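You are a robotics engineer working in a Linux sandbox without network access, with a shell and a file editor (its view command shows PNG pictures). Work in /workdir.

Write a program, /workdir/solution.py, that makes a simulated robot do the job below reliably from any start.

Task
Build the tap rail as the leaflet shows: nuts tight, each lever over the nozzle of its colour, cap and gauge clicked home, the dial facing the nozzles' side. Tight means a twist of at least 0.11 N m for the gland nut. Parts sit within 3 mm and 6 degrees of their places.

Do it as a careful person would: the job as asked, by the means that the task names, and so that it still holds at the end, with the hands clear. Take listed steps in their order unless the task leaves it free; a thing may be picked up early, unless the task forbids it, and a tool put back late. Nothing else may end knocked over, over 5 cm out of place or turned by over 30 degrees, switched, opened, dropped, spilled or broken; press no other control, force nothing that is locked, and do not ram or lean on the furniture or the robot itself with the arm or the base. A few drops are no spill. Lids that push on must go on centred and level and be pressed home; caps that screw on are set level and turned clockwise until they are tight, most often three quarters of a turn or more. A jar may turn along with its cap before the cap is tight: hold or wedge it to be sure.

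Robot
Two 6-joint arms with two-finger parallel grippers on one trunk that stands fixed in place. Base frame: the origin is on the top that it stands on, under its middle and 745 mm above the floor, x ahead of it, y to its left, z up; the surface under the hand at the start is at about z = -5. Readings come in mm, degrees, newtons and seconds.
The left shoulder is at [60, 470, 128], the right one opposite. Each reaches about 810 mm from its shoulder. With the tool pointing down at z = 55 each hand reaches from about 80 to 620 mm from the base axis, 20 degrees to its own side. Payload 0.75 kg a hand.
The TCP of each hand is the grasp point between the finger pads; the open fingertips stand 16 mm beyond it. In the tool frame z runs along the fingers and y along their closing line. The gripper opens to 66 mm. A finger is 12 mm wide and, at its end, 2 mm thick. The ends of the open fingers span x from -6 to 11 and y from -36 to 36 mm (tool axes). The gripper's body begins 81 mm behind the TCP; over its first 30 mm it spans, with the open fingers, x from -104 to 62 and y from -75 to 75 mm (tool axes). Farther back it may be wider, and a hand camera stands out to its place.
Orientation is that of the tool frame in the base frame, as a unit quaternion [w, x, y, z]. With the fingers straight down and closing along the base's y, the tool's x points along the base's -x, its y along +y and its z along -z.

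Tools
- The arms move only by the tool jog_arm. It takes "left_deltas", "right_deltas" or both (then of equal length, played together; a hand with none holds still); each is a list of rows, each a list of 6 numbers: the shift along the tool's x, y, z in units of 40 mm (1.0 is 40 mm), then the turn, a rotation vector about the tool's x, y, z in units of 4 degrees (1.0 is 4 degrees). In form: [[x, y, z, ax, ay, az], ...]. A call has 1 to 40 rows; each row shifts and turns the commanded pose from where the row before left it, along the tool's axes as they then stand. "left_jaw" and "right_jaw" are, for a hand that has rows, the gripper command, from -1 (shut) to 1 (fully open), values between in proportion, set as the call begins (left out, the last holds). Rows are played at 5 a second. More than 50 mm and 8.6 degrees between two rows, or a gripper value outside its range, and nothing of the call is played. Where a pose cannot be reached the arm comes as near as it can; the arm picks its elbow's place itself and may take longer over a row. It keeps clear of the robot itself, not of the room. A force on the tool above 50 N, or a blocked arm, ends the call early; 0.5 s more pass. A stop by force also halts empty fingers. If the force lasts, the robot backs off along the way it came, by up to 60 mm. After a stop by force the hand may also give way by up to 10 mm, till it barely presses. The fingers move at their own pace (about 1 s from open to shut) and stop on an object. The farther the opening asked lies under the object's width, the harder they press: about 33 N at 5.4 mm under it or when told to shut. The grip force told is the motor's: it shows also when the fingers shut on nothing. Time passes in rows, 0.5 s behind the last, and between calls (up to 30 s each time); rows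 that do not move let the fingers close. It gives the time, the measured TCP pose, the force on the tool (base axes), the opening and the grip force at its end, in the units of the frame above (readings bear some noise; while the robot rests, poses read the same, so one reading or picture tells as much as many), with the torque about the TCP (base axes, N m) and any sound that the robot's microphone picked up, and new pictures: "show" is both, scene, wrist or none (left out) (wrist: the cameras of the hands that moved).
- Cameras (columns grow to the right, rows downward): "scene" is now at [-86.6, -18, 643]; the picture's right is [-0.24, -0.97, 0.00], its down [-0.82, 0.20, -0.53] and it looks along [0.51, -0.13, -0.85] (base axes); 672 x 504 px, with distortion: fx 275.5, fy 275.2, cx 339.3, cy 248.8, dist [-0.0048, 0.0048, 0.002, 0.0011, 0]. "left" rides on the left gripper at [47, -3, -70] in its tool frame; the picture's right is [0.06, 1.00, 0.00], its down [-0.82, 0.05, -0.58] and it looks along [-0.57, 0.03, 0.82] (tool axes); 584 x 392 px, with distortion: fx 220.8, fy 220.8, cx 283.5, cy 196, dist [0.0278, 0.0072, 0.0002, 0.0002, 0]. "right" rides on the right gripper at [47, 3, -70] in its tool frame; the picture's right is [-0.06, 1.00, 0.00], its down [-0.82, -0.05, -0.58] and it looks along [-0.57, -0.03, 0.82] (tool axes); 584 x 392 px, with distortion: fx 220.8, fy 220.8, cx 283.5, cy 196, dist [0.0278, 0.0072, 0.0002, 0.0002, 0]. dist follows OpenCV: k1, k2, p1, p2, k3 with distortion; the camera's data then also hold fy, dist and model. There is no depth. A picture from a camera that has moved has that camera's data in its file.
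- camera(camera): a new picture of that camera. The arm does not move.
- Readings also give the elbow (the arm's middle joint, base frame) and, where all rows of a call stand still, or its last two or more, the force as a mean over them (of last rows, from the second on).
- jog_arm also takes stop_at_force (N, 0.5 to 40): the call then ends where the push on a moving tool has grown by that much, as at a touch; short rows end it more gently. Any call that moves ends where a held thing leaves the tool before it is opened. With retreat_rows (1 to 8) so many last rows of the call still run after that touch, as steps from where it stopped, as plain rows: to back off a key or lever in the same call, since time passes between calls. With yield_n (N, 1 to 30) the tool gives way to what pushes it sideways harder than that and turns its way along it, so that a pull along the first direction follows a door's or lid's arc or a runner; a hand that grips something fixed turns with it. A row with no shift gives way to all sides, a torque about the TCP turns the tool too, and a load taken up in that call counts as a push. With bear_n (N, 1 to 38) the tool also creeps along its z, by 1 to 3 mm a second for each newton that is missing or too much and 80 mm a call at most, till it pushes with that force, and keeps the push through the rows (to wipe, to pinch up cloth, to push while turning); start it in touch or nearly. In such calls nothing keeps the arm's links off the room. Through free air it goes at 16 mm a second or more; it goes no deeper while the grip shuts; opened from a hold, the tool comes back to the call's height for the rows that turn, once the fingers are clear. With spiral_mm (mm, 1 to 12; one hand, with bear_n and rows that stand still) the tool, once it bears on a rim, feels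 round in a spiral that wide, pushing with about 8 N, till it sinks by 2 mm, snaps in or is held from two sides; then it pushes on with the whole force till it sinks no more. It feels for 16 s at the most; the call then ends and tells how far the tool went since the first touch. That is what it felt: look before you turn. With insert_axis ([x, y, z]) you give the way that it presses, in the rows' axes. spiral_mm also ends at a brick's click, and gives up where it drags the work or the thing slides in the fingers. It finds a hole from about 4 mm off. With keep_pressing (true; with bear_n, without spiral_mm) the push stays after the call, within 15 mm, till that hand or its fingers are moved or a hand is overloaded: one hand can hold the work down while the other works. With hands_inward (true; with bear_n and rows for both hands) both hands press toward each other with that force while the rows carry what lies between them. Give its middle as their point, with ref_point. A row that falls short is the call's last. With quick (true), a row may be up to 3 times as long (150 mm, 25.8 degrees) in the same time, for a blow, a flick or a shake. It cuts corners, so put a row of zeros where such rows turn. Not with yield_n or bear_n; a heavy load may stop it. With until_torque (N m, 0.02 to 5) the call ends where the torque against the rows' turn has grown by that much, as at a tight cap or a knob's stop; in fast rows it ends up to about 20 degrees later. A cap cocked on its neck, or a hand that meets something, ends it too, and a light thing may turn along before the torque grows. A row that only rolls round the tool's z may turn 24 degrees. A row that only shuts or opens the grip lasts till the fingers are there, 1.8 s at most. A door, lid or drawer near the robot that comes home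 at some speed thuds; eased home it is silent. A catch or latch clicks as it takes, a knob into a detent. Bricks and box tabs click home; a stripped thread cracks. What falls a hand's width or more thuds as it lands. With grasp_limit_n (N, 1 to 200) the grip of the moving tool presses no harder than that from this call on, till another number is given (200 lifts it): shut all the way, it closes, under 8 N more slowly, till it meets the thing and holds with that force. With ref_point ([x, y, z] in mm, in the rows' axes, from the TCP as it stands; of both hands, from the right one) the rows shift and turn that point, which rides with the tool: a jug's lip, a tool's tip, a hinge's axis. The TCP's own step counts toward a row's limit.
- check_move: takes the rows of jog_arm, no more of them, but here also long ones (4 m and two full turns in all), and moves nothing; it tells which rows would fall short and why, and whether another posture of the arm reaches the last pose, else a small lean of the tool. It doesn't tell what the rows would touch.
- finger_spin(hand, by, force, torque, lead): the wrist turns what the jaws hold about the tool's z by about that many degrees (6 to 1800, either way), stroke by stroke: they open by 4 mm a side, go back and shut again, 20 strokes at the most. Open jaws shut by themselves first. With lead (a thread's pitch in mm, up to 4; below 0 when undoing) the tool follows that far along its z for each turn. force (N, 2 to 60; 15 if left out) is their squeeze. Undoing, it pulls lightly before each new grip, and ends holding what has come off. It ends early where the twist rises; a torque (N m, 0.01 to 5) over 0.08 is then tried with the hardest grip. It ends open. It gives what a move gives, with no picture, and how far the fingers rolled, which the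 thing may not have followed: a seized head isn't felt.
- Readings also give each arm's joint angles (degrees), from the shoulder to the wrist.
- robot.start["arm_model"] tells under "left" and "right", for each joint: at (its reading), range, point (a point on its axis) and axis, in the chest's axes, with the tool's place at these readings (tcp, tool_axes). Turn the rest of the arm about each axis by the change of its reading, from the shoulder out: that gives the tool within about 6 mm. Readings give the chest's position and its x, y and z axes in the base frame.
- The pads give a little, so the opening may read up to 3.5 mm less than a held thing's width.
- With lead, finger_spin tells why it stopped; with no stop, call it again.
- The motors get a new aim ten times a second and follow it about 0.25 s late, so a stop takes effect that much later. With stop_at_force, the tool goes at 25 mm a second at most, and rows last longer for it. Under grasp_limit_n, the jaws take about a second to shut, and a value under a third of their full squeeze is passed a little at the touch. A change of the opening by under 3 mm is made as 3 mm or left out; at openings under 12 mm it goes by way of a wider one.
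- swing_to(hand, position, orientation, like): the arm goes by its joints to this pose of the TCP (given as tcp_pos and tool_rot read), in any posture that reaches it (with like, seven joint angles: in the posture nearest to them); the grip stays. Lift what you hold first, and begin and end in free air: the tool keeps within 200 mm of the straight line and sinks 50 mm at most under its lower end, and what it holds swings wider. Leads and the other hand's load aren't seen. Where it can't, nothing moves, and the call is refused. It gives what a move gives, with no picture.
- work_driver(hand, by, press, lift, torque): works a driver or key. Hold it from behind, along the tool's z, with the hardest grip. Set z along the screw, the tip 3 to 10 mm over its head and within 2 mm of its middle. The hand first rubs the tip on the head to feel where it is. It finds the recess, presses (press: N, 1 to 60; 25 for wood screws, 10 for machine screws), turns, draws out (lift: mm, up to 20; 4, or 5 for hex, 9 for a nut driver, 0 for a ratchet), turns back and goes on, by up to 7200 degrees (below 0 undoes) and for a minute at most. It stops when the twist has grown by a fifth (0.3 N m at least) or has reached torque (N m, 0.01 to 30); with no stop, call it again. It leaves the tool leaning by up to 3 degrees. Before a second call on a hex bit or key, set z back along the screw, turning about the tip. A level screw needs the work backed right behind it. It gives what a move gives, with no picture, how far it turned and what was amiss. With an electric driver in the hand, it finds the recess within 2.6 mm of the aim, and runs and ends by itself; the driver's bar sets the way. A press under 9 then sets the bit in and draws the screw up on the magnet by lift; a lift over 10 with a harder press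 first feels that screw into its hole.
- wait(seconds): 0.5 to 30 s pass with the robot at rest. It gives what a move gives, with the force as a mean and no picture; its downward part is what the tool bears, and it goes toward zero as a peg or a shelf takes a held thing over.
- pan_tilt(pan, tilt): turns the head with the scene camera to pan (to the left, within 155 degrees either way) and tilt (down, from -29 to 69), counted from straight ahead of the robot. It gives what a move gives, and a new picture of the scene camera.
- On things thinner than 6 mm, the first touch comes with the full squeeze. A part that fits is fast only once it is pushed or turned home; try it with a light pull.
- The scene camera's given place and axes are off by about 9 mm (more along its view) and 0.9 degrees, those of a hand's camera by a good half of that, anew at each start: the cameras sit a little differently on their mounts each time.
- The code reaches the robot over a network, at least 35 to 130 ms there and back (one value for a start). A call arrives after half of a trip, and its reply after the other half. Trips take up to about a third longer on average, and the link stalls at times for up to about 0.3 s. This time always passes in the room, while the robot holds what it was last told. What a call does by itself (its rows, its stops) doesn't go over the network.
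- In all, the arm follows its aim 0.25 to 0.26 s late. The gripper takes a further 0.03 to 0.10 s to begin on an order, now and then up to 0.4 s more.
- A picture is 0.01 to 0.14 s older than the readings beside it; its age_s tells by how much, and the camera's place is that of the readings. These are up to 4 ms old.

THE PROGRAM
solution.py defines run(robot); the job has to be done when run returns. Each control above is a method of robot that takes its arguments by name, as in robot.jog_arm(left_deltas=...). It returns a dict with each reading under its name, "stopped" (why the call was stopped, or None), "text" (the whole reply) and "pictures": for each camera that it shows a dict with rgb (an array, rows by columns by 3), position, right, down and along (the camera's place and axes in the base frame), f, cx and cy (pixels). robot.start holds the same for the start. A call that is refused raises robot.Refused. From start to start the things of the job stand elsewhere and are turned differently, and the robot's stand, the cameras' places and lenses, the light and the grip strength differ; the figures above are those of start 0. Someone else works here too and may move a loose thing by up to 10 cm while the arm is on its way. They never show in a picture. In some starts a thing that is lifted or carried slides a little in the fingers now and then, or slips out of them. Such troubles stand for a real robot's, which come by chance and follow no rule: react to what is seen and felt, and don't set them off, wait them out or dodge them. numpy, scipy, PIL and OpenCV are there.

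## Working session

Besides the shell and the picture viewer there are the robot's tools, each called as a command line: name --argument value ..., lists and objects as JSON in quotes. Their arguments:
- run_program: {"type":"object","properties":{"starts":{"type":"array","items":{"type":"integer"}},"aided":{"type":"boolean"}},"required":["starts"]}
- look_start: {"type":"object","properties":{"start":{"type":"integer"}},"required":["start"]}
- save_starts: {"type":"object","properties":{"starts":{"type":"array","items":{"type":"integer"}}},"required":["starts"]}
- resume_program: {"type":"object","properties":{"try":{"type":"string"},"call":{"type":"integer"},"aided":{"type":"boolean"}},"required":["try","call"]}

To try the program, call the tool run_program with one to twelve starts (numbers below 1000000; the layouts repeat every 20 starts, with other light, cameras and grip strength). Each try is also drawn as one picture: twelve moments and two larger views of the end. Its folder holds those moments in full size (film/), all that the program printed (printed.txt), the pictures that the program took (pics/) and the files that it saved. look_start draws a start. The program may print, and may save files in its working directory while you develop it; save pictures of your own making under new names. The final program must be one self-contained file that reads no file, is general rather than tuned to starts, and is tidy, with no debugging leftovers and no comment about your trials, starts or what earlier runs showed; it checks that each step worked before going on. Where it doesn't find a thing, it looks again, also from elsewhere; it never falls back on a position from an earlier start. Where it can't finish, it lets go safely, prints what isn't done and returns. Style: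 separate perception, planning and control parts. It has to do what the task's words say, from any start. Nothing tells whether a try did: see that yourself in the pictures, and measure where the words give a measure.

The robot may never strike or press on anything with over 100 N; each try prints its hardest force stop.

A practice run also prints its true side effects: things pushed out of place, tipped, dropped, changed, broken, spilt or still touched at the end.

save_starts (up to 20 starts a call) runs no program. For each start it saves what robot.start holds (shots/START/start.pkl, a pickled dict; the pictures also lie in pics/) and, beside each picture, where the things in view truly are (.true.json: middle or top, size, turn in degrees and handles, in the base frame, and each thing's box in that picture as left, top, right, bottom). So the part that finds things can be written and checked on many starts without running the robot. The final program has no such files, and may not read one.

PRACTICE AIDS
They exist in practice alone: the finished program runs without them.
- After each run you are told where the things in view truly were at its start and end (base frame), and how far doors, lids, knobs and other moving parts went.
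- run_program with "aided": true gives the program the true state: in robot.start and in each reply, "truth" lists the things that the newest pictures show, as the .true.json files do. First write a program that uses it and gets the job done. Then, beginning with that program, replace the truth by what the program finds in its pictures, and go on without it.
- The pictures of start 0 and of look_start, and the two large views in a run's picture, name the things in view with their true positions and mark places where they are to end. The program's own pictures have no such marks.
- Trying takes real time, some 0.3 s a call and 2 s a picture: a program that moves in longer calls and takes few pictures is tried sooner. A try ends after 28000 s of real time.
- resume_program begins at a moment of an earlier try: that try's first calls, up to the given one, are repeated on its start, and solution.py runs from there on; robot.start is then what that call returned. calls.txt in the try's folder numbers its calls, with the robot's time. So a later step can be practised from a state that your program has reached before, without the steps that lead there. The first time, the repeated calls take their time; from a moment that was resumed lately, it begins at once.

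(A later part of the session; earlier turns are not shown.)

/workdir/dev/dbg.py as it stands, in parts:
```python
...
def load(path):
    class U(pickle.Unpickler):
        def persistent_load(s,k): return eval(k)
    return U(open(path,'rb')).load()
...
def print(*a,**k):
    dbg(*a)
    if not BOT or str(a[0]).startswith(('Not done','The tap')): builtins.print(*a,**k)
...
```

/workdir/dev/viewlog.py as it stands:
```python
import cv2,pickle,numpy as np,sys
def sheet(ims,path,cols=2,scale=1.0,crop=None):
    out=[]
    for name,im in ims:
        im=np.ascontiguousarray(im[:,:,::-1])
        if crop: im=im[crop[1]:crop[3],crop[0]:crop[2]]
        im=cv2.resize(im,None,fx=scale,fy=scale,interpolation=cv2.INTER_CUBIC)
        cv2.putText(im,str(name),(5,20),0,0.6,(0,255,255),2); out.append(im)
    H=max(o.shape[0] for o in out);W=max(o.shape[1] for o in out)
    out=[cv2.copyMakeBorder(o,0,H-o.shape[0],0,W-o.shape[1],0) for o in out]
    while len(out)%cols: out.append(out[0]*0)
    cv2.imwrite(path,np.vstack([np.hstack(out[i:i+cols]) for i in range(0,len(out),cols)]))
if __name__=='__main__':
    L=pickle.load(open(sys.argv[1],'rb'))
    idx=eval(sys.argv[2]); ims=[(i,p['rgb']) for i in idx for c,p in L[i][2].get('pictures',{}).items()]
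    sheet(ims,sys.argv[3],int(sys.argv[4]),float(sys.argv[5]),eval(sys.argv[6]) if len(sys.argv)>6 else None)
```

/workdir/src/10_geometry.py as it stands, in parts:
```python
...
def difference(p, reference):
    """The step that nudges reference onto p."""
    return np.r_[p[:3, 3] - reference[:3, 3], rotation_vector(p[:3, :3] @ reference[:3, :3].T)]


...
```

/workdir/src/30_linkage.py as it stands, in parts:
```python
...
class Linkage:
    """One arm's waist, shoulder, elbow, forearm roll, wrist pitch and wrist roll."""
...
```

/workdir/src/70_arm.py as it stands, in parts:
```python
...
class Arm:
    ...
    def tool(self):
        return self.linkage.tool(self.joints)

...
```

```bash
cd /workdir; cat src/80_crew.py; cat src/30_linkage.py
```

```text
class Crew:
    """Both arms at one bench: one works while the other keeps out of its way."""

    def __init__(self, robot):
        self.link = Link(robot)
        self.arms = {side: Arm(self.link, side) for side in ("left", "right")}
        self.bench, self.busy = None, None

    @staticmethod
    def parking(sign):
        return pose((255, -405 * sign, 280), DOWN)

    def nearest_arms(self, point):
        return sorted(self.arms.values(), key=lambda arm: distance(arm.linkage.shoulder, point))

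    def handiest_arms(self, point):
        """Both arms, the one at work first if the point is well within its reach."""
        return sorted(self.nearest_arms(point),
                      key=lambda arm: arm is not self.busy or distance(arm.linkage.shoulder, point) > 560)

    def obstacles(self, arm, without=None):
        """What the arm must keep clear of: the robot, the other arm's parked hand and the things on the bench."""
        obstacles = keep_out_shape()
        obstacles.box((-130, -85, -260), (70, 85, 20), self.parking(-arm.linkage.sign))
        if self.bench is not None:
            obstacles.add(self.bench.obstacles(without))
            for part in self.bench.lost:
                obstacles.add(part.shape, part.pose)
        return obstacles

    def space(self, arm, opening):
        load = np.zeros((0, 3)) if arm.load is None else apply(arm.load.grasp, arm.load.shape.points[::3])
        return Space(arm.linkage, self.obstacles(arm, arm.load), opening, load)

    def planner(self, part):
        return Planner(part.kind, self.bench, {side: self.obstacles(arm, part) for side, arm in self.arms.items()})

    def travel(self, arm, tool, opening=None, **options):
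        """Takes the tool to this pose by a free way, after the other arm has made room."""
        if self.busy not in (None, arm):
            self.park(self.busy)
        if arm is not self.busy or arm.rows_played > 80:
            with contextlib.suppress(Setback):
                arm.take_over()
        self.busy, arm.trim = arm, np.zeros(6)
        path = self.space(arm, max(arm.opening, opening or 0)).route(arm.goal, arm.linkage.joints(tool))
        if path is None:
            raise NoWay(f"no free way for the {arm.side} arm")
        return arm.follow(path, opening=opening, **options)

    def park(self, arm):
        self.travel(arm, self.parking(arm.linkage.sign))
        self.busy = None

    def look_from(self, arm, tool, opening=None):
        return arm.view(self.travel(arm, tool, opening, rest=1, show="wrist"))


class Lookout:
    """Moves the cameras about to calibrate the arms and to find the things on the bench."""

    def __init__(self, crew):
        self.crew, self.survey = crew, Survey(arm.calibration for arm in crew.arms.values())

    @property
    def bench(self):
        return self.crew.bench

    def choose_view(self, arm, target, wishes, least_slant=0.0):
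        """The first of the wished (wrist roll, distance, outward lean, sideways lean) that the arm can take."""
        space, outward = self.crew.space(arm, FULL_OPENING), unit((target - arm.linkage.shoulder) * [1, 1, 0])
        for roll, away, out, side in wishes:
            lean = side * outward + out * np.cross(outward, Z)
            tool = viewpoint(arm.calibration.mount, target, heading(outward) - roll, away, lean[:2])
            joints, slant = arm.linkage.joints(tool), angle_between((tool @ arm.calibration.mount)[:3, 3] - target, Z)
            if slant >= least_slant and arm.linkage.margin(joints) > 0 and space.gap(joints) > 22:
                return tool
        return None

    def views_from(self, arm, tools):
        """The views from those of the poses that the arm can get to."""
        views = []
        for tool in tools:
            if tool is not None:
                with contextlib.suppress(NoWay):
                    views.append(self.crew.look_from(arm, tool, None if arm.load else FULL_OPENING))
        return views

    def look_with_head(self):
        for pan, tilt in (0, 58), (10, 52), (-10, 52), (0, 64):
            reply = self.crew.link.call("pan_tilt", pan=pan, tilt=tilt)
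            self.crew.bench = first_look(View(reply["pictures"]["scene"]))
            if self.bench is not None:
                return
        raise Setback("the rail and the parts boards are not in view")

    def calibrate_mount(self, arm):
        for opening in (44, FULL_OPENING):
            view = View(arm.grip(opening, show="wrist")["pictures"][arm.side], arm.calibration.mount)
            found = find_fingers(view, arm.opening)
            if found.support > 0.7:
                self.survey.add(arm.calibration, None, None, view, found)

    def sight(self, arm, landmark, view, reach, headings=(-3, 0, 3)):
        """Fits a landmark in a view and lets the survey learn from it."""
        view = arm.calibration.placed(view)
        found = find_near(landmark.shape, view, landmark.pose, reach, headings)
        if found.support < 0.55 or found.length < 500:
            return False
        if landmark not in self.survey.landmarks:
            landmark.pose = landmark.guess = level(found.pose, self.bench.table)
        self.survey.add(arm.calibration, view.joints, landmark, view, found)
        return True

    def calibrate(self, arm):
        """Views of the rail from many postures, which show how the joints' readings are off."""
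        rail, views = self.bench.rail, []
        self.calibrate_mount(arm)
        postures = [(90, 240, 0, 0), (150, 190, 10, 18), (40, 190, 25, 0), (0, 180, 8, -18),
                    (-50, 170, 0, 0), (-100, 200, 25, 12), (-150, 170, 5, -8), (-80, 150, 0, 0)]
        for roll, away, out, side in postures:
            wishes = [(roll, away + farther, out + more, side) for more in range(0, 41, 5) for farther in (0, 30)]
            for view in self.views_from(arm, [self.choose_view(arm, apply(rail.pose, (0, 0, BAR_TOP)), wishes)]):
                headings = (-3, 0, 3) if rail in self.survey.landmarks else (-4, 0, 4, 176, 180, 184)
                if self.sight(arm, rail, view, 12 if len(views) >= 3 else 42, headings):
                    views.append(view)
        dbg("calibrated", arm.side, len(views), arm.calibration.values)
        if len(views) < 4:
            raise Setback(f"the {arm.side} hand's camera doesn't find the rail")
        known = Shape().add(RAIL, rail.pose)
        return [anchored(arm.calibration.placed(view), known) for view in views]

    def scan(self, arm, middle, half_size):
        """Views that between them show each spot of a square of the table twice, as far as the arm can."""
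        obstacles, spots = self.bench.obstacles(), middle + grid(half_size, half_size, 30)
        spots = spots[obstacles.clearance(spots + 60 * Z) > 0]
        sights = []
        for target, roll in itertools.product(middle + grid(half_size, half_size, 70), (-90, 0, 90)):
            tool = self.choose_view(arm, target, [(roll, 270, out, 0) for out in (0, 12, -12, 24)])
            if tool is not None:
                view = arm.last_view.seen_from(tool @ arm.calibration.mount)
                clear = np.all([view.shows(view.project(spots + 25 * way)) for way in (X, -X, Y, -Y)], axis=0)
                sights.append((tool, view.sharpness(spots) * clear * ~obstacles.hides(spots, view.eye)))
        need, chosen = np.full(len(spots), 1.6), []
        while sights:
            tool, shown = sights.pop(np.argmax([np.minimum(need, shown).sum() for _, shown in sights]))
            if np.minimum(need, shown).mean() < 0.04:
                break
            need = (need - shown).clip(0)
            chosen.append(tool)
        return self.views_from(arm, sorted(chosen, key=lambda tool: arm.linkage.joints(tool)[5]))

    def survey_board(self, arm):
        """Finds the arm's parts board and the leaflet exactly. Returns views of all that lies around the board."""
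        board, leaflet = self.bench.boards[arm.side], self.bench.leaflet
        views = self.scan(arm, apply(board.pose, BOARD_TOP * Z), 200)
        prior, guess = spread([15, 15, 0.1, 0.1, 0.1, 3]), level(board.pose, self.bench.table)
        starts = [likely_places(board.shape, views, [guess @ yaw], grid(24, 24, 4), 1, slack=4)[0] for yaw in yaws(90)]
        fits = [fit(board.shape, views, start, prior, WIDE[2:]) for start in starts]
        self.bench.move(board, max(fits, key=lambda found: found.support).pose)
        for view in views:
            self.sight(arm, board, view, 6, [0])
        views = [arm.calibration.placed(view) for view in views]
        found = fit(leaflet.shape, views, level(leaflet.pose, self.bench.table), prior, (20, 16) + WIDE)
        self.bench.move(leaflet, found.pose)
        dbg("board", arm.side, [found.support for found in fits], len(views), "leaflet", found.support)
        return views

    def take_stock(self):
        """Finds the large things, and then the parts. Returns the kinds of lever in the order of their nozzles."""
        left, right = self.crew.arms["left"], self.crew.arms["right"]
        self.look_with_head()
        self.calibrate(right)
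        right_views = self.survey_board(right)
        levers = nozzle_colours(self.calibrate(left), self.bench.rail)
        left_views = self.survey_board(left)
        for arm, views in (left, left_views), (right, right_views):
            self.gather([arm.calibration.placed(view) for view in views])
        for kind in list(self.bench.missing().elements()):
            if kind in self.bench.missing():
                self.search(kind)
        return levers

    def examine(self, spot, views, kinds=tuple(KIT), looks=1):
        """Takes some close looks at a spot, and notes the part that is there, if any."""
        known = self.bench.obstacles()
        for look in range(looks):
            for arm in self.crew.handiest_arms(spot):
                roll = np.clip(arm.goal[5], -100, 100) - look * math.copysign(100, arm.goal[5])
                wishes = [(roll + other, away, out, 0) for away in (155, 185, 215) for out in (0, 15, -15, 30)
                          for other in (0, 40, -40, 80, -80, 180)]
                taken = self.views_from(arm, [self.choose_view(arm, spot + 25 * Z, wishes)])
                if taken:
                    views = views + [anchored(taken[0], known)]
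                    break
        found = identify(kinds, views, spot, known)
        if found is None:
            return None
        part = Part(found.kind, self.bench.face_up(found.pose) if found.kind in LEVERS else found.pose)
        self.bench.note(part)
        dbg_part("found", part, views[-1], found)
        return part

    def gather(self, views):
        """Forgets the loose parts that the views show to be gone, and examines whatever else they show."""
        known = self.bench.obstacles()
        views = [anchored(view, known) for view in views]
        for part in [part for part in self.bench.parts if part.seat is None]:
            near = [view for view in best_views(views, part.middle, 3) if view.sharpness(part.middle[None]) > 0.9]
            if len(near) > 1:
                found = Scene(near, self.bench.obstacles(part), part.middle).refine(part.kind, [part.pose])
                if found.quality < 0.3:
                    dbg("gone", part.kind.name, found.quality)
                    self.bench.forget(part)
        traces, failures = Traces(views, self.bench), 0
        while failures < 2:
            spot, amount = traces.strongest()
            if amount < (12 if self.bench.missing() else 45):
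                break
            part = self.examine(spot, views)
            if part is None:
                failures += amount < 45
            else:
                traces.explain(part)

    def close_views(self, point):
        """Slanting views of a point from one side after the other, taken as they are asked for."""
        arm = self.crew.handiest_arms(point)[0]
        for roll, side in (np.clip(arm.goal[5], -90, 90), 0), (0, 22), (-90, -18), (90, 0):
            wishes = [(roll, away, out, side) for away in (135, 165, 200) for out in (15, -15, 30, 0, 40)]
            yield from self.views_from(arm, [self.choose_view(arm, point, wishes, least_slant=24)])

    def check_seat(self, seat):
        """Notes a missing part if it has fallen into this seat."""
        known, yaws_tried = self.bench.obstacles(), [0] if seat.kind.round else range(0, 360, 45)
        guesses = [Part(seat.kind, seat.pose(yaw), seat) for yaw in yaws_tried]
        views = [anchored(view, known) for view in itertools.islice(self.close_views(guesses[0].middle + 15 * Z), 2)]
        findings = [find_seated(guess, views, self.bench) for guess in guesses if views]
        found = max((each for each in findings if each.quality > 0.45), key=lambda each: each.merit, default=None)
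        dbg("check seat", seat.kind.name, [f.quality for f in findings])
        if found is not None:
            self.bench.parts.append(Part(seat.kind, found.pose, seat))
            self.bench.lost = [part for part in self.bench.lost if part.kind is not seat.kind]

    def find_landmarks(self):
        """Finds the rail and the boards anew, in case they have been moved."""
        for landmark in [self.bench.rail, *self.bench.boards.values()]:
            middle, shape, fits = landmark.pose[:3, 3], self.bench.assembly(landmark), []
            arm = self.crew.nearest_arms(middle)[0]
            for roll in 0, 90, -90:
                tool = self.choose_view(arm, middle, [(roll, 300, out, 0) for out in (0, 12, 24, 36)])
                for view in self.views_from(arm, [tool]):
                    fits += [find_near(shape, view, landmark.pose, 6, [0]),
                             find_near(shape, view, landmark.pose, 110, range(-30, 31, 5))]
                if any(found.support > 0.6 for found in fits):
                    break
            fits = [found for found in fits if found.support > 0.45 and found.length > 400]
            dbg("landmark", [(found.support, difference(found.pose, landmark.pose)) for found in fits])
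            if fits:
                self.bench.move(landmark, max(fits, key=lambda found: found.support).pose)

    def _searches(self, kind):
        """Looks where a part was last seen, then where it may hide, then everywhere; pauses after each look."""
        last_seen = [part.middle for part in self.bench.lost if part.kind is kind][-1:]
        views = [view for spot in last_seen for view in self.comb(spot, 130)]
        yield
        if last_seen:
            self.find_landmarks()
        for spot in self.bench.hiding_places():
            if all(distance(spot[:2], other[:2]) < 130 for other in last_seen):
                yield self.examine(spot, views, [kind], 2)
        middles = [thing.pose[:3, 3] for thing in [*self.bench.boards.values(), self.bench.rail]]
        for spot in last_seen + middles:
            yield self.comb(spot, 280)

    def comb(self, point, half_size):
        spot = np.r_[point[:2], self.bench.table + BOARD_TOP]
        views = self.scan(self.crew.nearest_arms(spot)[0], spot, half_size)
        self.gather(views)
        return views

    def search(self, kind):
        """Looks for one more part of a kind; tells whether it was found."""
        count = len(self.bench.spare(kind))
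        found = any(len(self.bench.spare(kind)) > count for _ in self._searches(kind))
        missing = self.bench.missing()
        self.bench.lost = [part for part in self.bench.lost if part.kind is not kind and part.kind in missing]
        return found


# ----------------------------------------------------------------------------
# The robot: its joints, and the outline and bulk of its hands.
# ----------------------------------------------------------------------------

DOWN = np.diag([-1.0, 1.0, -1.0])
FULL_OPENING = 66.0
FINGERTIP = 17.5
PAD_X = 3.0
HAND_EYE, HAND_GAZE = np.array([47.0, 0, -70]), unit([-0.57, 0, 0.82])


class Linkage:
    """One arm's waist, shoulder, elbow, forearm roll, wrist pitch and wrist roll."""

    LINKS = [(0, 0, 0), (0, 0, 0), (60, 0, 300), (0, 0, 0), (0, 0, 300), (0, 0, 0)]
    AXES = [Z, Y, Y, Z, Y, Z]
    HAND = 199.7
    LOW = np.array([-150, -70, 32, -120, 14, -168])
    HIGH = np.array([150, 64, 168, 120, 120, 168])

    def __init__(self, side):
        self.sign = 1 if side == "right" else -1
        self.shoulder = np.array([60.0, -470.0 * self.sign, 128.0])

    def frames(self, joints):
        frame, result = pose(self.shoulder), []
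        for link, axis, angle in zip(self.LINKS, self.AXES, joints):
            frame = frame @ pose(link, rotation(axis * angle))
            result.append(frame)
        return result

    def tool(self, joints):
        return self.frames(joints)[-1] @ shift(0, 0, self.HAND)

    def joints(self, tools, stretch=598.5):
        """The joint angles, elbow up, that bring the tool to each pose, or as near as the wrist may stretch."""
        wrist = tools[..., :3, 3] - self.HAND * tools[..., :3, 2] - self.shoulder
        x, y, z = np.moveaxis(wrist, -1, 0)
        upper, lower, crank = math.hypot(60, 300), 300.0, math.atan2(60, 300)
        span = np.minimum(np.linalg.norm(wrist, axis=-1), min(stretch, upper + lower))
        inner = np.arccos(np.clip((upper ** 2 + span ** 2 - lower ** 2) / (2 * upper * span), -1, 1))
        outer = np.arccos(np.clip((span ** 2 - upper ** 2 - lower ** 2) / (2 * upper * lower), -1, 1))
        waist, shoulder, elbow = np.arctan2(y, x), np.arctan2(np.hypot(x, y), z) - inner - crank, outer + crank
        rows = np.moveaxis(tools[..., :3, :3], (-2, -1), (0, 1))
        outward, across = (np.cos(a) * rows[0] + np.sin(a) * rows[1] for a in (waist, waist + np.pi / 2))
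        under, along = (np.cos(a) * outward - np.sin(a) * rows[2]
                        for a in (shoulder + elbow, shoulder + elbow - np.pi / 2))
        hand = np.arctan2(across[2], under[2]), np.arccos(along[2].clip(-1, 1)), np.arctan2(along[1], -along[0])
        return np.degrees(np.stack([waist, shoulder, elbow, *hand], -1))

    def margin(self, joints):
        """How many degrees the joints are inside the range that is used."""
        return np.minimum(joints - self.LOW, self.HIGH - joints).min(-1)

    def jacobian(self, joints):
        """The tool's shift (mm) and turn (degrees) for each degree of each joint."""
        frames = self.frames(joints)
        axes = np.array([frame[:3, :3] @ axis for frame, axis in zip(frames, self.AXES)])
        levers = apply(frames[-1], (0, 0, self.HAND)) - np.array(frames)[:, :3, 3]
        return np.c_[np.radians(np.cross(axes, levers)), axes].T

    def sag(self, joints):
        """The moment of the arm's weight on each joint, as a share of that at full stretch."""
        pitch = np.radians([joints[1], joints[1] + joints[2]])
        frames = self.frames(joints)
        hand = frames[-1][:3, 2]
        forward = hand @ rotation(Z * joints[0])[:, 0]
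        elbow = 0.85 * np.sin(pitch[1]) + 0.15 * forward
        return np.array([0, 0.6 * np.sin(pitch[0] + 0.18) + 0.4 * elbow, elbow, 0,
                         np.cross(hand, -Z) @ frames[4][:3, 1], 0])


def finger_corners(opening, side):
    """Corners of a finger as its camera sees them: outer edge, the tip's two ends, inner edge."""
    corners = np.array([(14.5, 12.6, -12), (8.4, -0.1, 17.5), (-1.9, -0.1, 17.6), (-19.5, 4.2, -38)])
    return (corners + Y * 0.51 * opening) * [1, side, 1]


def finger_outline(opening):
    shape = Shape()
    for side in (1, -1):
        outer, front, back, inner = finger_corners(opening, side)
        shape.line(outer, front, 16, side)
        shape.line(front, back, 5, side)
        shape.line(back, inner, 26, side)
    return shape


def hand_balls(opening):
    """Rows of x, y, z and radius in the tool frame that stand for the fingers and the gripper."""
    balls = []
    for z in (17.5, 13, 8, 2, -5, -13, -22, -32, -44, -56, -70):
        back, front, thick = (np.interp(-z, [-17.5, 12, 48], v) for v in
                              ([-3, -12, -27], [9, 16, 28], [2.5, 12.6, 24]))
        for x in np.linspace(back, front, 3 if z > 0 else 5):
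            for y in itertools.product((-1, 1), (0.51 * opening, 0.51 * opening + thick)):
                balls.append((x, y[0] * y[1], z, 0 if z > 0 else 1.5))
    balls += [(x, y, -93, 14) for x in (-12, 12) for y in range(-66, 67, 22)]
    balls += [(50, 0, -80, 19), (35, 0, -112, 16), (-55, 0, -115, 16), (0, 0, -135, 42), (0, 0, -195, 46)]
    balls += [(x, y, z, 21) for x, z in ((-80, -132), (-106, -124)) for y in (-18, 18)]
    return np.array(balls, float)
```

```bash
cd /workdir/dev; cat jl.py; ls ../runs/041_start210; sed -n 343,348p ../runs/041_start210/calls.txt | cut -c1-400
```

```text
from c2 import *
np.set_printoptions(suppress=True,linewidth=220,precision=1)
J=np.load(rundir(sys.argv[1])+'/jlog.npy')
for x in J[(J[:,0]>=int(sys.argv[2]))&(J[:,0]<=int(sys.argv[3]))]:
    L=Linkage('right' if x[1]>0 else 'left'); print(int(x[0]),int(x[2]),'tip',apply(L.tool(x[9:15]),17*Z),'q',x[9:15],'aim-read',x[3:9]-x[9:15],'F',x[33:36])
calls.txt
ck109.pkl
ck134.pkl
ck158.pkl
ck252.pkl
ck339.pkl
ck58.pkl
ck719.pkl
ck748.pkl
ck787.pkl
ck845.pkl
ck892.pkl
film
film.png
jlog.npy
log.txt
notes0058.pkl
notes0109.pkl
notes0134.pkl
notes0158.pkl
notes0252.pkl
notes0339.pkl
notes0719.pkl
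notes0748.pkl
notes0787.pkl
notes0845.pkl
notes0892.pkl
notes0944.pkl
pics
printed.txt
solution.py
343 702.7 s jog_arm
344 705.0 s jog_arm
345 707.6 s jog_arm
346 708.8 s jog_arm
347 709.7 s jog_arm
348 710.5 s jog_arm
```

```bash
cd /workdir/dev; cat dbg.py
```

```text
import pickle, time, os, traceback
np.set_printoptions(suppress=True,linewidth=200,precision=1)
class LogBot:
    def __init__(s,robot):
        s._r=robot; s.start=robot.start; s.Refused=robot.Refused; s.n=0; s.last=robot.start; s.truth=robot.start.get('truth',[]); s.pics={}; s.notes=[]; s.t0=time.time()
    def __getattr__(s,name):
        if name.startswith('__'): raise AttributeError(name)
        f=getattr(s._r,name)
        def g(**k):
            s.n+=1; r=f(**k); s.last=r
            if r.get('pictures'): s.truth=r.get('truth',[]); watch(s.truth)
            if r.get('t',0)>LIMIT and s.t0<time.time(): dbg('TIMEOUT'); s.t0+=1e5; raise SystemExit
            x=[l for l in r['text'].split('\n') if l.strip() and not l.startswith(('t:','left_','right_','chest','head','truth','left joints','right joints'))]
            if x and name!='camera': dbg('  !',name,' | '.join(x)[:300])
            return r
        return g
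def dump(o,path):
    named={id(v):k for k,v in globals().items() if (isinstance(v,type) and v.__module__ in(Shape.__module__,Fit.__module__)) or type(v).__name__ in('Shape','Kind')}
    named.update({id(v):f'LEVERS[{i}]' for i,v in enumerate(LEVERS)}); named[id(BOT)]='BOT'
    class P(pickle.Pickler):
        def persistent_id(s,x): return named.get(id(x))
    with open(path,'wb') as f: P(f,4).dump(o)
def load(path):
    class U(pickle.Unpickler):
        def persistent_load(s,k): return eval(k)
    return U(open(path,'rb')).load()
def fmt(x):
    if isinstance(x,(float,np.floating)): return f'{x:.2f}'
    if isinstance(x,np.ndarray) and x.ndim==1: return '['+' '.join(f'{v:.1f}' for v in x)+']'
    if isinstance(x,(list,tuple)): return '('+' '.join(map(fmt,x))+')'
    return str(x)
BOT=None
def dbg(*a):
    if BOT:
        with open('log.txt','a') as f: f.write(str(BOT.n)+' '+' '.join(map(fmt,a))+mem()+'\n')
PEAK=[0]
def mem():
    if p>PEAK[0]+10: PEAK[0]=p; return f' MEM peak {p} now {c}'
    return ''
import builtins
def print(*a,**k):
    dbg(*a)
    if not BOT or str(a[0]).startswith(('Not done','The tap')): builtins.print(*a,**k)
def keep(view):
    k=id(view.rgb)
    if k not in BOT.pics: BOT.pics[k]=(view.rgb,dict(rgb=cv2.imencode('.webp',view.rgb,[cv2.IMWRITE_WEBP_QUALITY,101])[1],f=view.focal[0],fy=view.focal[1],cx=view.centre[0],cy=view.centre[1],dist=view.distortion,covered=np.packbits(view.covered),cl=view.closing_line,hg=view.half_gap))
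    return k,view.pose
def truth_near(p,name):
    ts=[t for t in BOT.truth if name.split()[0] in t['name']]
    if not ts: return ''
    t=min(ts,key=lambda t:distance(t['centre'],p)); return f"T{fmt(np.array(t['centre'])-p)} yaw{t['yaw']:.0f} tilt{t['tilt']}"
def dbg_part(label,part,view,found):
    old=part.grasp if label=='in hand' else part.pose
    BOT.notes.append((BOT.n,label,part.shape,keep(view),found.pose,old,copy.copy(part)))
    w=found.pose if label!='in hand' else [a for a in JOB.crew.arms.values() if a.load is part][0].tool@found.pose
    dbg(label,part.kind.name,'q',found.quality,round(found.merit),difference(found.pose,old) if label!='found' else found.pose[:3,3],f'yaw{heading(w[:3,0]):.0f} tilt{angle_between(w[:3,2],Z):.0f}',truth_near(apply(w,part.kind.middle),part.kind.name))
def dbg_fit(label,shape,view,found,old):
    BOT.notes.append((BOT.n,label,shape,keep(view),found.pose,old,None)); d=difference(found.pose,old)
    if found.support<.7 or np.abs(d).max()>2: dbg(label,'s',found.support,round(found.length),d)
def dbg_arm(label,arm):
    dbg(label,'err',difference(arm.tool,arm.linkage.tool(arm.goal)),'F',arm.force,'T',arm.twist,'w',arm.opening,'roll',round(arm.joints[5]))
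def dbg_step(arm,target,wanted):
    dbg('   low',f'{wanted:.0f}',difference(arm.tool@arm.load.grasp,target)[:3],f'Fz {arm.force[2]:.0f}')
def dbg_move(part,m):
    t=lambda T:round(angle_between((T@m.tool)[:3,2],-Z))
    dbg('MOVE',part.kind.name,part.middle,m.side,'hold',m.hold.point,'tilts',t(part.pose),t(m.target),'open',m.opening,'to',m.target[:3,3],'seat' if m.seat else 'table','cost',m.cost,f'cpu {time.process_time():.0f}')
def dbg_setback():
    dbg('SETBACK',' < '.join(f'{f.name}' for f in traceback.extract_tb(__import__('sys').exc_info()[2])[::-1]))
def flush():
    if BOT.notes: dump((BOT.notes,{k:v[1] for k,v in BOT.pics.items()}),f'notes{BOT.n:04d}.pkl'); BOT.notes=[]; BOT.pics={}
def dbg_checkpoint(job,label,checking):
    if checking: return
    for a in job.crew.arms.values():
        if a.last_view is not None: a.last_view=copy.copy(a.last_view); a.last_view.edge_maps={}; a.last_view.image=a.last_view.rgb=None
    flush(); dump((BOT.n,job),f'ck{BOT.n}.pkl'); dbg('=====',label,f'real {time.time()-BOT.t0:.0f} cpu {time.process_time():.0f} sim {BOT.last.get("t")}')
    if STOP and STOP in label: raise SystemExit
def verdict():
    r=BOT.pan_tilt(pan=0,tilt=60); T=r.get('truth') or []
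    rail=[t for t in T if t['name']=='tap rail']
    if not rail: return
    R=pose(rail[0]['centre'][:2]+[rail[0]['foot_top_z'][0]],rotation(Z*rail[0]['yaw']))
    for t in T:
        if 'rail' not in t['name']: print('END',t['name'],fmt(apply(inverse(R),t['centre'])),'yaw',wrap(t['yaw']-rail[0]['yaw']),'tilt',t['tilt'])
RESUME=None; STOP=None; LIMIT=2800; SEEN={}; JLOG=[]
def watch(T):
    held=[a.load.kind.name.split()[0] for a in JOB.crew.arms.values() if a.load is not None]
    for t in T:
        k=t['name'].split()[0]
        if k in('taper','gland') or 'leaflet' in t['name']: continue
        key=t['name']+(str(t['centre'][1]>0) if 'board' in t['name'] else ''); s=SEEN.get(key)
        if k in held: SEEN.pop(key,None); continue
        if s is None: SEEN[key]=dict(t); continue
        if distance(s['centre'],t['centre'])>1.8 or abs(wrap(s['yaw']-t['yaw']))>1.5 or abs(s['tilt']-t['tilt'])>2:
            dbg('CHANGED',t['name'],np.array(s['centre']),s['yaw'],s['tilt'],'->',np.array(t['centre']),t['yaw'],t['tilt']); s.update(t)
_play=Arm._play
def _play2(s,rows,*a,**k):
    r=_play(s,rows,*a,**k); JLOG.append(np.r_[BOT.n,s.linkage.sign,len(rows),s.aim,s.read,s.way,s.joints-s.goal,s.trim,s.force,s.push[2]]); return r
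Arm._play=_play2
real_run=run
class Job(Job):
    def __init__(s,robot):
        global JOB; JOB=s; super().__init__(robot)
def run(robot):
    global BOT,JOB
    BOT=LogBot(robot)
    try:
        if RESUME:
            BOT.n,JOB=load(RESUME); JOB.crew.link.reading=robot.start; JOB.build(); JOB.finish()
        else: real_run(BOT)
    except SystemExit: pass
    finally:
        flush(); np.save('jlog.npy',np.array(JLOG)); verdict(); dbg('total',f'real {time.time()-BOT.t0:.0f} cpu {time.process_time():.0f}')
SPY=None
def _play3(s,rows,*a,**k):
    r=_play2(s,rows,*a,**k)
    if SPY and any(f.name in SPY[0] for f in traceback.extract_stack()):
        T=BOT._r.camera(camera=s.side).get('truth',[])
        dbg('SPY',traceback.extract_stack()[-2].name,len(rows),'tips',apply(s.tool,FINGERTIP*Z),'ax',np.degrees(s.tool[:2,2]),'roll',round(s.joints[5]),'F',s.force,[(np.array(t['centre']),round(t['yaw']),t['tilt']) for t in T if t['name']==SPY[1]])
    return r
Arm._play=_play3
```

```bash
cd /workdir/dev; cat > j6.py <<'E'
from c2 import *
import glob
np.set_printoptions(suppress=True,linewidth=220,precision=1)
A=[]
for f in sorted(glob.glob('/workdir/runs/*/jlog.npy')):
    J=np.load(f)
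    if J.ndim<2 or J.shape[1]<37: continue
    run=int(f.split('/')[-2][:3])
    if run<25: continue
    D=np.array([difference(Linkage('right' if x[1]>0 else 'left').tool(x[3:9]),Linkage('right' if x[1]>0 else 'left').tool(x[9:15])) for x in J])
    a=np.linalg.norm(D[:,3:],axis=1); s=np.linalg.norm(D[:,:3],axis=1)
    dq=J[:,3:9]-J[:,9:15]
    free=(J[:,36]==0)&(np.linalg.norm(J[:,33:36],axis=1)<9)
    A.append(np.c_[dq,a,s][free])
    bad=free&((np.abs(dq)>[1.5,3,2,2.5,2,2.5]).any(1))
    if bad.any(): print(f.split('/')[-2],bad.sum(),J[bad,0][:6],dq[bad][0],J[bad][0,9:15])
A=np.vstack(A); print(len(A)); print(np.percentile(np.abs(A),[50,90,99,99.5,99.9],axis=0))
E
python j6.py; cp ../solution.py /tmp/sol_dbg.py; cat > ../solution.py <<'E'
def run(robot):
    print(robot.start["text"])
    print([k for k in robot.start])
E
```

```text
025_start1 39 [192. 200. 203. 204. 205. 206.] [ 1.6 -2.   1.7 -0.7  0.2  3.2] [ 16.8 -27.1 104.9   0.4 100.3  13.3]
025_start22 29 [177. 191. 241. 242. 243. 249.] [-0.2 -1.5 -2.3 -0.4  1.1  0.2] [75.5 34.9 55.9 -1.3 88.4 48.9]
025_start3 7 [181. 190. 252. 322. 468. 471.] [-0.1 -0.9 -0.6 -0.1  0.1  3. ] [-53.9  17.6 100.1  -5.   63.2  -8.8]
025_start4 8 [223. 295. 302. 320. 343. 362.] [-0.1 -1.3 -0.4  0.2 -0.2  3.6] [-67.9  25.6  88.7  -1.   65.2 -29.2]
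027_start1 27 [214. 216. 304. 306. 309. 310.] [-0.2 -1.2 -0.5  0.1 -0.2  2.7] [ 72.2  27.1  84.9  -0.8  67.2 -23.8]
027_start3 18 [ 93. 129. 360. 434. 625. 627.] [-0.3  0.1 -2.1  0.   0.7  0. ] [-46.1  37.7  57.8  -5.3  69.9 -13.1]
027_start4 2 [359. 430.] [ 0.  -1.2 -0.4 -0.1 -0.1  3.8] [-51.7  24.7  90.2  -0.2  64.6 -28.6]
027_start7 17 [309. 315. 316. 427. 428. 429.] [ 0.2 -0.3 -2.   0.5  0.9 -0.2] [-58.6  44.6  52.6 -13.2  71.7  36.9]
028_start3 1 [293.] [-0.  -1.  -0.5 -0.   0.2  3.5] [-53.8  17.5 100.   -4.7  62.6 -11.1]
030_start15 13 [296. 377. 385. 502. 553. 554.] [-0.5 -3.1  0.8  0.1 -0.6 -0.6] [-65.1  47.8  33.5   2.8  91.7 164. ]
030_start16 5 [181. 187. 279. 522. 552.] [-0.1 -1.2 -0.6  0.1  0.   2.5] [ 66.   30.2  79.6  -2.5  71.8 -25.2]
030_start17 2 [206. 248.] [ 0.2 -0.6 -2.2 -0.1  1.3  0.1] [-59.8  42.3  44.4  -2.8  95.2 152.1]
030_start19 10 [212. 213. 218. 219. 324. 514.] [-0.3 -1.2 -0.6  0.  -0.4  3. ] [69.4 32.6 75.6 -0.4 71.9  5.1]
030_start40 4 [181. 331. 436. 439.] [ 0.  -1.2 -0.5 -0.  -0.3  3.3] [ 55.5  25.6  87.7   1.6  66.8 -15.1]
030_start43 21 [194. 347. 365. 368. 373. 375.] [-0.1 -1.  -0.5  0.2 -0.   3.7] [-53.6  17.3  99.7  -5.3  63.4 -29.1]
030_start46 5 [136. 139. 140. 290. 613.] [-0.1 -2.   2.4 -0.2 -0.8 -1.3] [-95.6  59.4  29.1  63.1 102.9  80.3]
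030_start54 24 [104. 302. 378. 398. 399. 450.] [-0.  -3.  -0.4 -0.4 -0.   0.1] [ 69.7  46.5  61.4 -48.8  38.1  73. ]
032_start70 1 [125.] [-0.1 -2.  -2.1 -0.   0.8  0.3] [ 76.7  48.4  53.6  16.   33.5 -25.4]
032_start78 1 [584.] [-0.4 -0.1 -0.1  2.1 -0.4 -2.6] [-57.8  -2.6 127.2  -7.2  15.1 -10.7]
032_start85 1 [618.] [ 0.2 -0.5 -0.7 -0.4  0.   4.9] [-38.5  20.5  91.8 -14.7  52.3  45.3]
033_start115 2 [156. 647.] [-0.1 -1.6 -2.1 -0.1  0.8  0.3] [-72.2  41.2  45.8   6.   90.  122. ]
033_start119 1 [35.] [-0.2  0.4 -2.3 -0.   0.8 -0.1] [-61.7  39.7  39.5   0.1 100.8  90.7]
035_start117 1 [130.] [-0.2 -3.1  0.7  0.1 -0.5 -0.4] [-85.8  60.4  27.9  25.5 114.  128.3]
036_start121 1 [127.] [-0.1 -0.8 -2.   0.   0.9  0.2] [-69.1  40.5  43.9   0.9  91.4 131.1]
036_start125 1 [488.] [-0.1  0.3 -2.1  0.2  0.9 -0.1] [-70.9  39.2  57.5   4.4  78.8 -46.2]
037_start123 1 [467.] [-0.1  0.5 -2.2  0.2  0.9  0.3] [ 14.8  34.3  44.9  -2.5  98.9 -93.4]
041_start210 264 [345. 346. 347. 348. 349. 350.] [ -8.1   0.9   1.5   7.1  -5.7 -13.5] [-29.2 -27.6 155.1 -14.3  48.2  64.5]
45077
[[ 0.1  0.5  0.4  0.1  0.2  0.2  1.   6.8]
 [ 0.3  1.6  0.9  0.4  0.5  0.5  2.  15.7]
 [ 0.9  2.4  1.8  1.1  1.1  2.   3.1 26.9]
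 [ 1.   5.3  3.6  3.9  1.3  2.6  4.4 31.3]
 [ 1.4  6.6  4.5  4.3  1.8  3.1  4.8 40.6]]
```

resume_program --try "041_start210" --call 345 --aided true

```text
start 210: the program ran to its end; ended at 708 s after 0 calls; force stops 0; side effects: none; picture: runs/042_start210/film.png
truly, at the start (base frame, mm): tap rail middle [240.0, -13.0, 22.0], turned -145.0 degrees; taper plug middle [323.0, 316.0, 33.0], turned 158.0 degrees; red tap lever middle [220.0, -227.0, 12.0], turned -21.0 degrees; taper plug middle [346.0, 111.0, 5.0], turned 21.0 degrees; yellow tap lever middle [409.0, -388.0, 12.0], turned -56.0 degrees; taper plug middle [209.0, 239.0, 33.0], turned 87.0 degrees; blue tap lever middle [406.0, -274.0, 12.0], turned -74.0 degrees; gland nut middle [189.0, 346.0, 10.0], turned -74.0 degrees; gland nut middle [117.0, 207.0, 9.0], turned -165.0 degrees; gland nut middle [265.0, 207.0, 12.0], turned 180.0 degrees; blanking cap middle [123.0, 289.0, 15.0], turned -109.0 degrees; pressure gauge middle [278.0, -417.0, 16.0], turned -148.0 degrees; tap rail leaflet middle [523.0, 46.0, 128.0], turned -86.0 degrees; tap rail parts board middle [305.0, -306.0, 8.0], turned -81.0 degrees; tap rail parts board middle [231.0, 245.0, 8.0], turned -82.0 degrees
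truly, at the end (base frame, mm): tap rail middle [240.0, -13.0, 22.0], turned -145.0 degrees; taper plug middle [240.0, -13.0, 52.0], turned 39.0 degrees; red tap lever middle [220.0, -227.0, 12.0], turned -21.0 degrees; taper plug middle [186.0, -51.0, 52.0], turned -147.0 degrees; yellow tap lever middle [409.0, -388.0, 12.0], turned -56.0 degrees; taper plug middle [294.0, 25.0, 52.0], turned 34.0 degrees; blue tap lever middle [406.0, -274.0, 12.0], turned -74.0 degrees; gland nut middle [189.0, 346.0, 10.0], turned -74.0 degrees; gland nut middle [294.0, 25.0, 48.0], turned -116.0 degrees; gland nut middle [240.0, -13.0, 48.0], turned 169.0 degrees; blanking cap middle [123.0, 289.0, 15.0], turned -109.0 degrees; pressure gauge middle [278.0, -417.0, 16.0], turned -148.0 degrees; tap rail parts board middle [231.0, 245.0, 8.0], turned -82.0 degrees; tap rail parts board middle [305.0, -306.0, 8.0], turned -81.0 degrees; tap rail leaflet middle [523.0, 46.0, 128.0], turned -86.0 degrees
t: 707.6
left_tcp_pos: [190.1, 355.3, 43.5]
left_tool_rot: [0.064, 0.669, 0.736, -0.08]
left_ft_force: [0.2, -0.1, 3.1]
left_wrist_torque: [0.04, 0.17, 0.01]
left_gripper_width: 51.9
left_grasp_force: 0.0
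left_joint angles: [29.1, -27.6, 0.0, 155.1, 14.2, 48.3, -64.5]
left_elbow: [-15.1, 512.0, 422.2]
right_tcp_pos: [260.8, -403.7, 277.3]
right_tool_rot: [0.008, -0.006, 1.0, -0.014]
right_ft_force: [3.4, 1.2, 0.7]
right_wrist_torque: [0.03, -0.18, 0.02]
right_gripper_width: 49.9
right_grasp_force: 0.0
right_joint angles: [20.0, -27.3, 0.0, 106.7, -1.8, 100.3, 18.9]
right_elbow: [-20.1, -498.9, 422.0]
left joints allow a turn about the tool's z of: [0.0, -80.0]
chest position: [-0.1, 0.1, 127.9]
chest axes: [[1.0, 0.0, 0.0], [0.0, 1.0, 0.0], [0.0, 0.0, 1.0]]
head pan, tilt: [-0.1, 58.0]
['stopped', 'text', 't', 'left_tcp_pos', 'left_tool_rot', 'left_ft_force', 'left_wrist_torque', 'left_gripper_width', 'left_grasp_force', 'left_joint angles', 'left_elbow', 'right_tcp_pos', 'right_tool_rot', 'right_ft_force', 'right_wrist_torque', 'right_gripper_width', 'right_grasp_force', 'right_joint angles', 'right_elbow', "left joints allow a turn about the tool's z of", 'chest position', 'chest axes', 'head pan, tilt', 'truth', 'pictures', 'arm_model']
```

```bash
cd /workdir; cp /tmp/sol_dbg.py solution.py; cat src/00_head.py src/90_job.py
```

```text
"""Builds the tap rail: plugs, gland nuts, levers, blanking cap and pressure gauge.

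Perception fits edge models of the things to the cameras' pictures and calibrates the arms on the rail.
Planning chooses arms, grips, stops on the way and free paths. Control moves the soft arms, and looks
and feels how each step has gone.
"""

import collections
import contextlib
import copy
import itertools
import math

import cv2
import numpy as np
from scipy.spatial import cKDTree
from scipy.spatial.transform import Rotation




# ----------------------------------------------------------------------------
# The job.
# ----------------------------------------------------------------------------

Step = collections.namedtuple("Step", "name seat under")


def leaflet_steps(rail, levers):
    """The steps in the leaflet's order; each names the step whose part must be in place under its own."""
    plugs, nuts, handles = [], [], []
    for x, lever in zip(BOSSES, levers):
        tap = lever.name.replace("lever", "tap")
        plugs.append(Step(f"plug of the {tap}", Seat(PLUG, rail, x, 0, BOSS_TOP, 29, 2.0), None))
        nuts.append(Step(f"nut of the {tap}, tight", Seat(NUT, rail, x, 0, 75.3, 49, 1.4), plugs[-1]))
        handles.append(Step(f"{lever.name} over its nozzle", Seat(lever, rail, x, 0, 83, 72, 0.9), nuts[-1]))
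    cap = Step("blanking cap, clicked home", Seat(CAP, rail, SPIGOT, 0, SPIGOT_TOP, 34, 1.0), None)
    gauge = Step("pressure gauge, clicked home", Seat(GAUGE, rail, SOCKET, 0, SOCKET_TOP, 30, 1.0), None)
    return [*plugs, *nuts, *handles, cap, gauge]


class Job:
    """Builds the tap rail step by step, and checks each step before it goes on."""

    SETBACKS = 10

    def __init__(self, robot):
        self.crew = Crew(robot)
        self.lookout, self.handler = None, None
        self.steps, self.done = [], set()

    def prepare(self):
        """Calibrates the arms, finds all things, and reads the nozzles' colours."""
        self.lookout, self.crew.bench = Lookout(self.crew), None
        for arm in self.crew.arms.values():
            arm.calibration.values[:] = 0
            self.crew.park(arm)
        levers = self.lookout.take_stock()
        self.steps = leaflet_steps(self.crew.bench.rail, levers)
        self.handler = Handler(self.crew, self.lookout)

    def part_in(self, seat):
        return next((part for part in self.crew.bench.parts if part.seat is seat), None)

    def targets(self, step):
        """The poses in which the step's part may go in, and the cost of each."""
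        seat = step.seat
        if seat.kind in LEVERS:
            plug = self.part_in(step.under.under.seat)
            return [seat.pose(plug.seat.error(plug)[5])], 0.0
        angles = range(0, 360, 10 if seat.kind is PLUG else 15) if seat.kind.round else [0]
        costs = [2.5 * (seat.kind is PLUG and angle % 180 != 0) for angle in angles]
        return [seat.pose(angle) for angle in angles], costs

    def choose_move(self, step):
        """The loose part that is best brought to the step's seat, and its first move."""
        seat, bench = step.seat, self.crew.bench
        if not bench.spare(seat.kind) or any(part.kind is seat.kind for part in bench.lost):
            self.lookout.search(seat.kind)
        loose = bench.spare(seat.kind)
        if not loose:
            raise Hopeless(f"no {seat.kind.name} is to be found")
        in_the_way = [part for part in loose if RAIL.clearance(apply(inverse(bench.rail.pose), part.middle)) < 30]
        targets, extras = self.targets(step)
        plans = [(self.crew.planner(part).first_move(part.pose, targets, seat, extras), part) for part in loose]
        if not any(move for move, _ in plans):
            self.handler.lose(loose[0], "can't be taken as it seems to lie")
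        return min((plan for plan in plans if plan[0]), key=lambda plan: (plan[1] not in in_the_way, plan[0].cost))

    def bring(self, step):
        """Makes one move that brings a loose part nearer to the step's seat, or into it."""
        bench, (move, part) = self.crew.bench, self.choose_move(step)
        dbg_move(part, move)
        with bench.trying(part.pose @ move.tool):
            arm = self.handler.pick(part, move)
        with bench.trying(move.target @ move.tool):
            if move.seat is None:
                spin = heading((move.tool @ part.grasp)[:3, 0]) * part.kind.round
                self.handler.put(arm, move.target @ turn(Z, spin))
            else:
                self.set_in(step, arm, move.seat, move.target)

    def set_in(self, step, arm, seat, target):
        """Sets the arm's load into the step's seat or a holder, and lets go of it."""
        part, planner, rise = arm.load, self.crew.planner(arm.load), seat.rim - seat.home + 6
        if seat is step.seat and not planner.manages(arm.side, part, target, rise):
            targets, extras = self.targets(step)
            target = planner.best_target(arm.side, part, targets, rise, extras)
            if target is None:
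                raise Setback(f"the {part.kind.name} can't go in as it is held")
        yaw = heading(target[:3, 1]) - heading(seat.pose()[:3, 1])
        reckoned = self.handler.insert(arm, seat, yaw)
        if seat.kind in LEVERS:
            self.handler.square(arm, reckoned @ turn(Z, -yaw))
        self.handler.leave(arm)

    def settle(self, part):
        """Does the next thing that a part in its seat needs; tells whether it needed nothing."""
        part.fast |= part.kind in (CAP, GAUGE) and self.crew.link.clicked
        _, _, height, _, _, yaw = part.seat.error(part)
        askew = abs(yaw) > (12.0 if part.kind.round else 3.0 if part.fast else 1.2) + 0.6 * part.adjustments
        proud = part.kind in LEVERS and height > 2.3 + 0.4 * part.adjustments
        if part.fast and (part.kind is not GAUGE or not askew):
            return True
        if not part.fast and not part.seat.holds(part):
            part.seat = None
        elif part.kind is NUT:
            self.handler.screw_down(part)
        elif part.kind is CAP or part.kind is GAUGE and part.adjustments > 1 and not askew:
            self.handler.press(part)
        elif part.kind is GAUGE or askew or proud:
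            self.handler.align(part, click=part.kind is GAUGE and not part.fast)
        else:
            return True
        return False

    def advance(self, step, look):
        """Does the next thing that a step needs, after a look at its seat if asked; tells whether it is done."""
        for arm in self.crew.arms.values():
            self.handler.free_hand(arm)
        if look and step.seat.kind in self.crew.bench.missing():
            for seat in step.seat, self.crew.bench.gauge_holder:
                if seat.kind is step.seat.kind and self.part_in(seat) is None:
                    self.lookout.check_seat(seat)
        part = self.part_in(step.seat)
        if part is not None:
            if look:
                self.handler.inspect(part)
            return self.settle(part)
        if step.seat.kind in LEVERS:
            plug = self.part_in(step.under.under.seat)
            if look:
                self.handler.inspect(plug)
            if abs(plug.seat.error(plug)[5]) > 12 + 4 * plug.adjustments:
                self.handler.align(plug)
                return False
        self.bring(step)
        return False

    def do(self, step):
        """Works at a step through its setbacks; tells whether it got done."""
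        setbacks, look, strayed = 0, True, False
        self.crew.bench.failed_grips, self.crew.link.clicked = [], False
        for _ in range(2 * self.SETBACKS):
            try:
                if strayed:
                    self.lookout.find_landmarks()
                if self.advance(step, look):
                    return True
                look = strayed = False
            except Setback as setback:
                print(f"{step.name}: {setback}")
                dbg_setback()
                setbacks, look, strayed = setbacks + 1, True, isinstance(setback, Strayed)
                if setbacks == self.SETBACKS or isinstance(setback, Hopeless):
                    break
        return False

    def attempt(self, step):
        self.done.discard(step)
        if (step.under is None or step.under in self.done) and self.do(step):
            self.done.add(step)

    def build(self):
        """Goes through the leaflet's stages, then checks what can still be seen and mends what is amiss."""
        for _, stage in itertools.groupby(self.steps, key=lambda step: step.seat.kind.shape):
            for step in 2 * list(stage):
                if step not in self.done:
                    dbg_checkpoint(self, step.name, False)
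                    self.attempt(step)
        for step in self.steps:
            if step not in self.done or step.seat.kind not in (PLUG, NUT):
                self.attempt(step)

    def finish(self):
        """Lets go, takes the hands clear, and tells how far the job has got."""
        for arm, attempt in itertools.product(self.crew.arms.values(), range(4)):
            with contextlib.suppress(Setback):
                if arm.load is not None and attempt >= 2:
                    self.handler.let_go(arm)
                if self.handler is not None:
                    self.handler.free_hand(arm)
                if arm is self.crew.busy:
                    self.crew.park(arm)
        undone = [step.name for step in self.steps if step not in self.done] if self.steps else ["all steps"]
        print("Not done: " + "; ".join(undone) if undone else "The tap rail is built.")


def run(robot):
    job = Job(robot)
    try:
        for _ in range(3):
            try:
                job.prepare()
                break
            except Setback as setback:
                print(f"looking around: {setback}")
        job.build()
    finally:
        job.finish()
```

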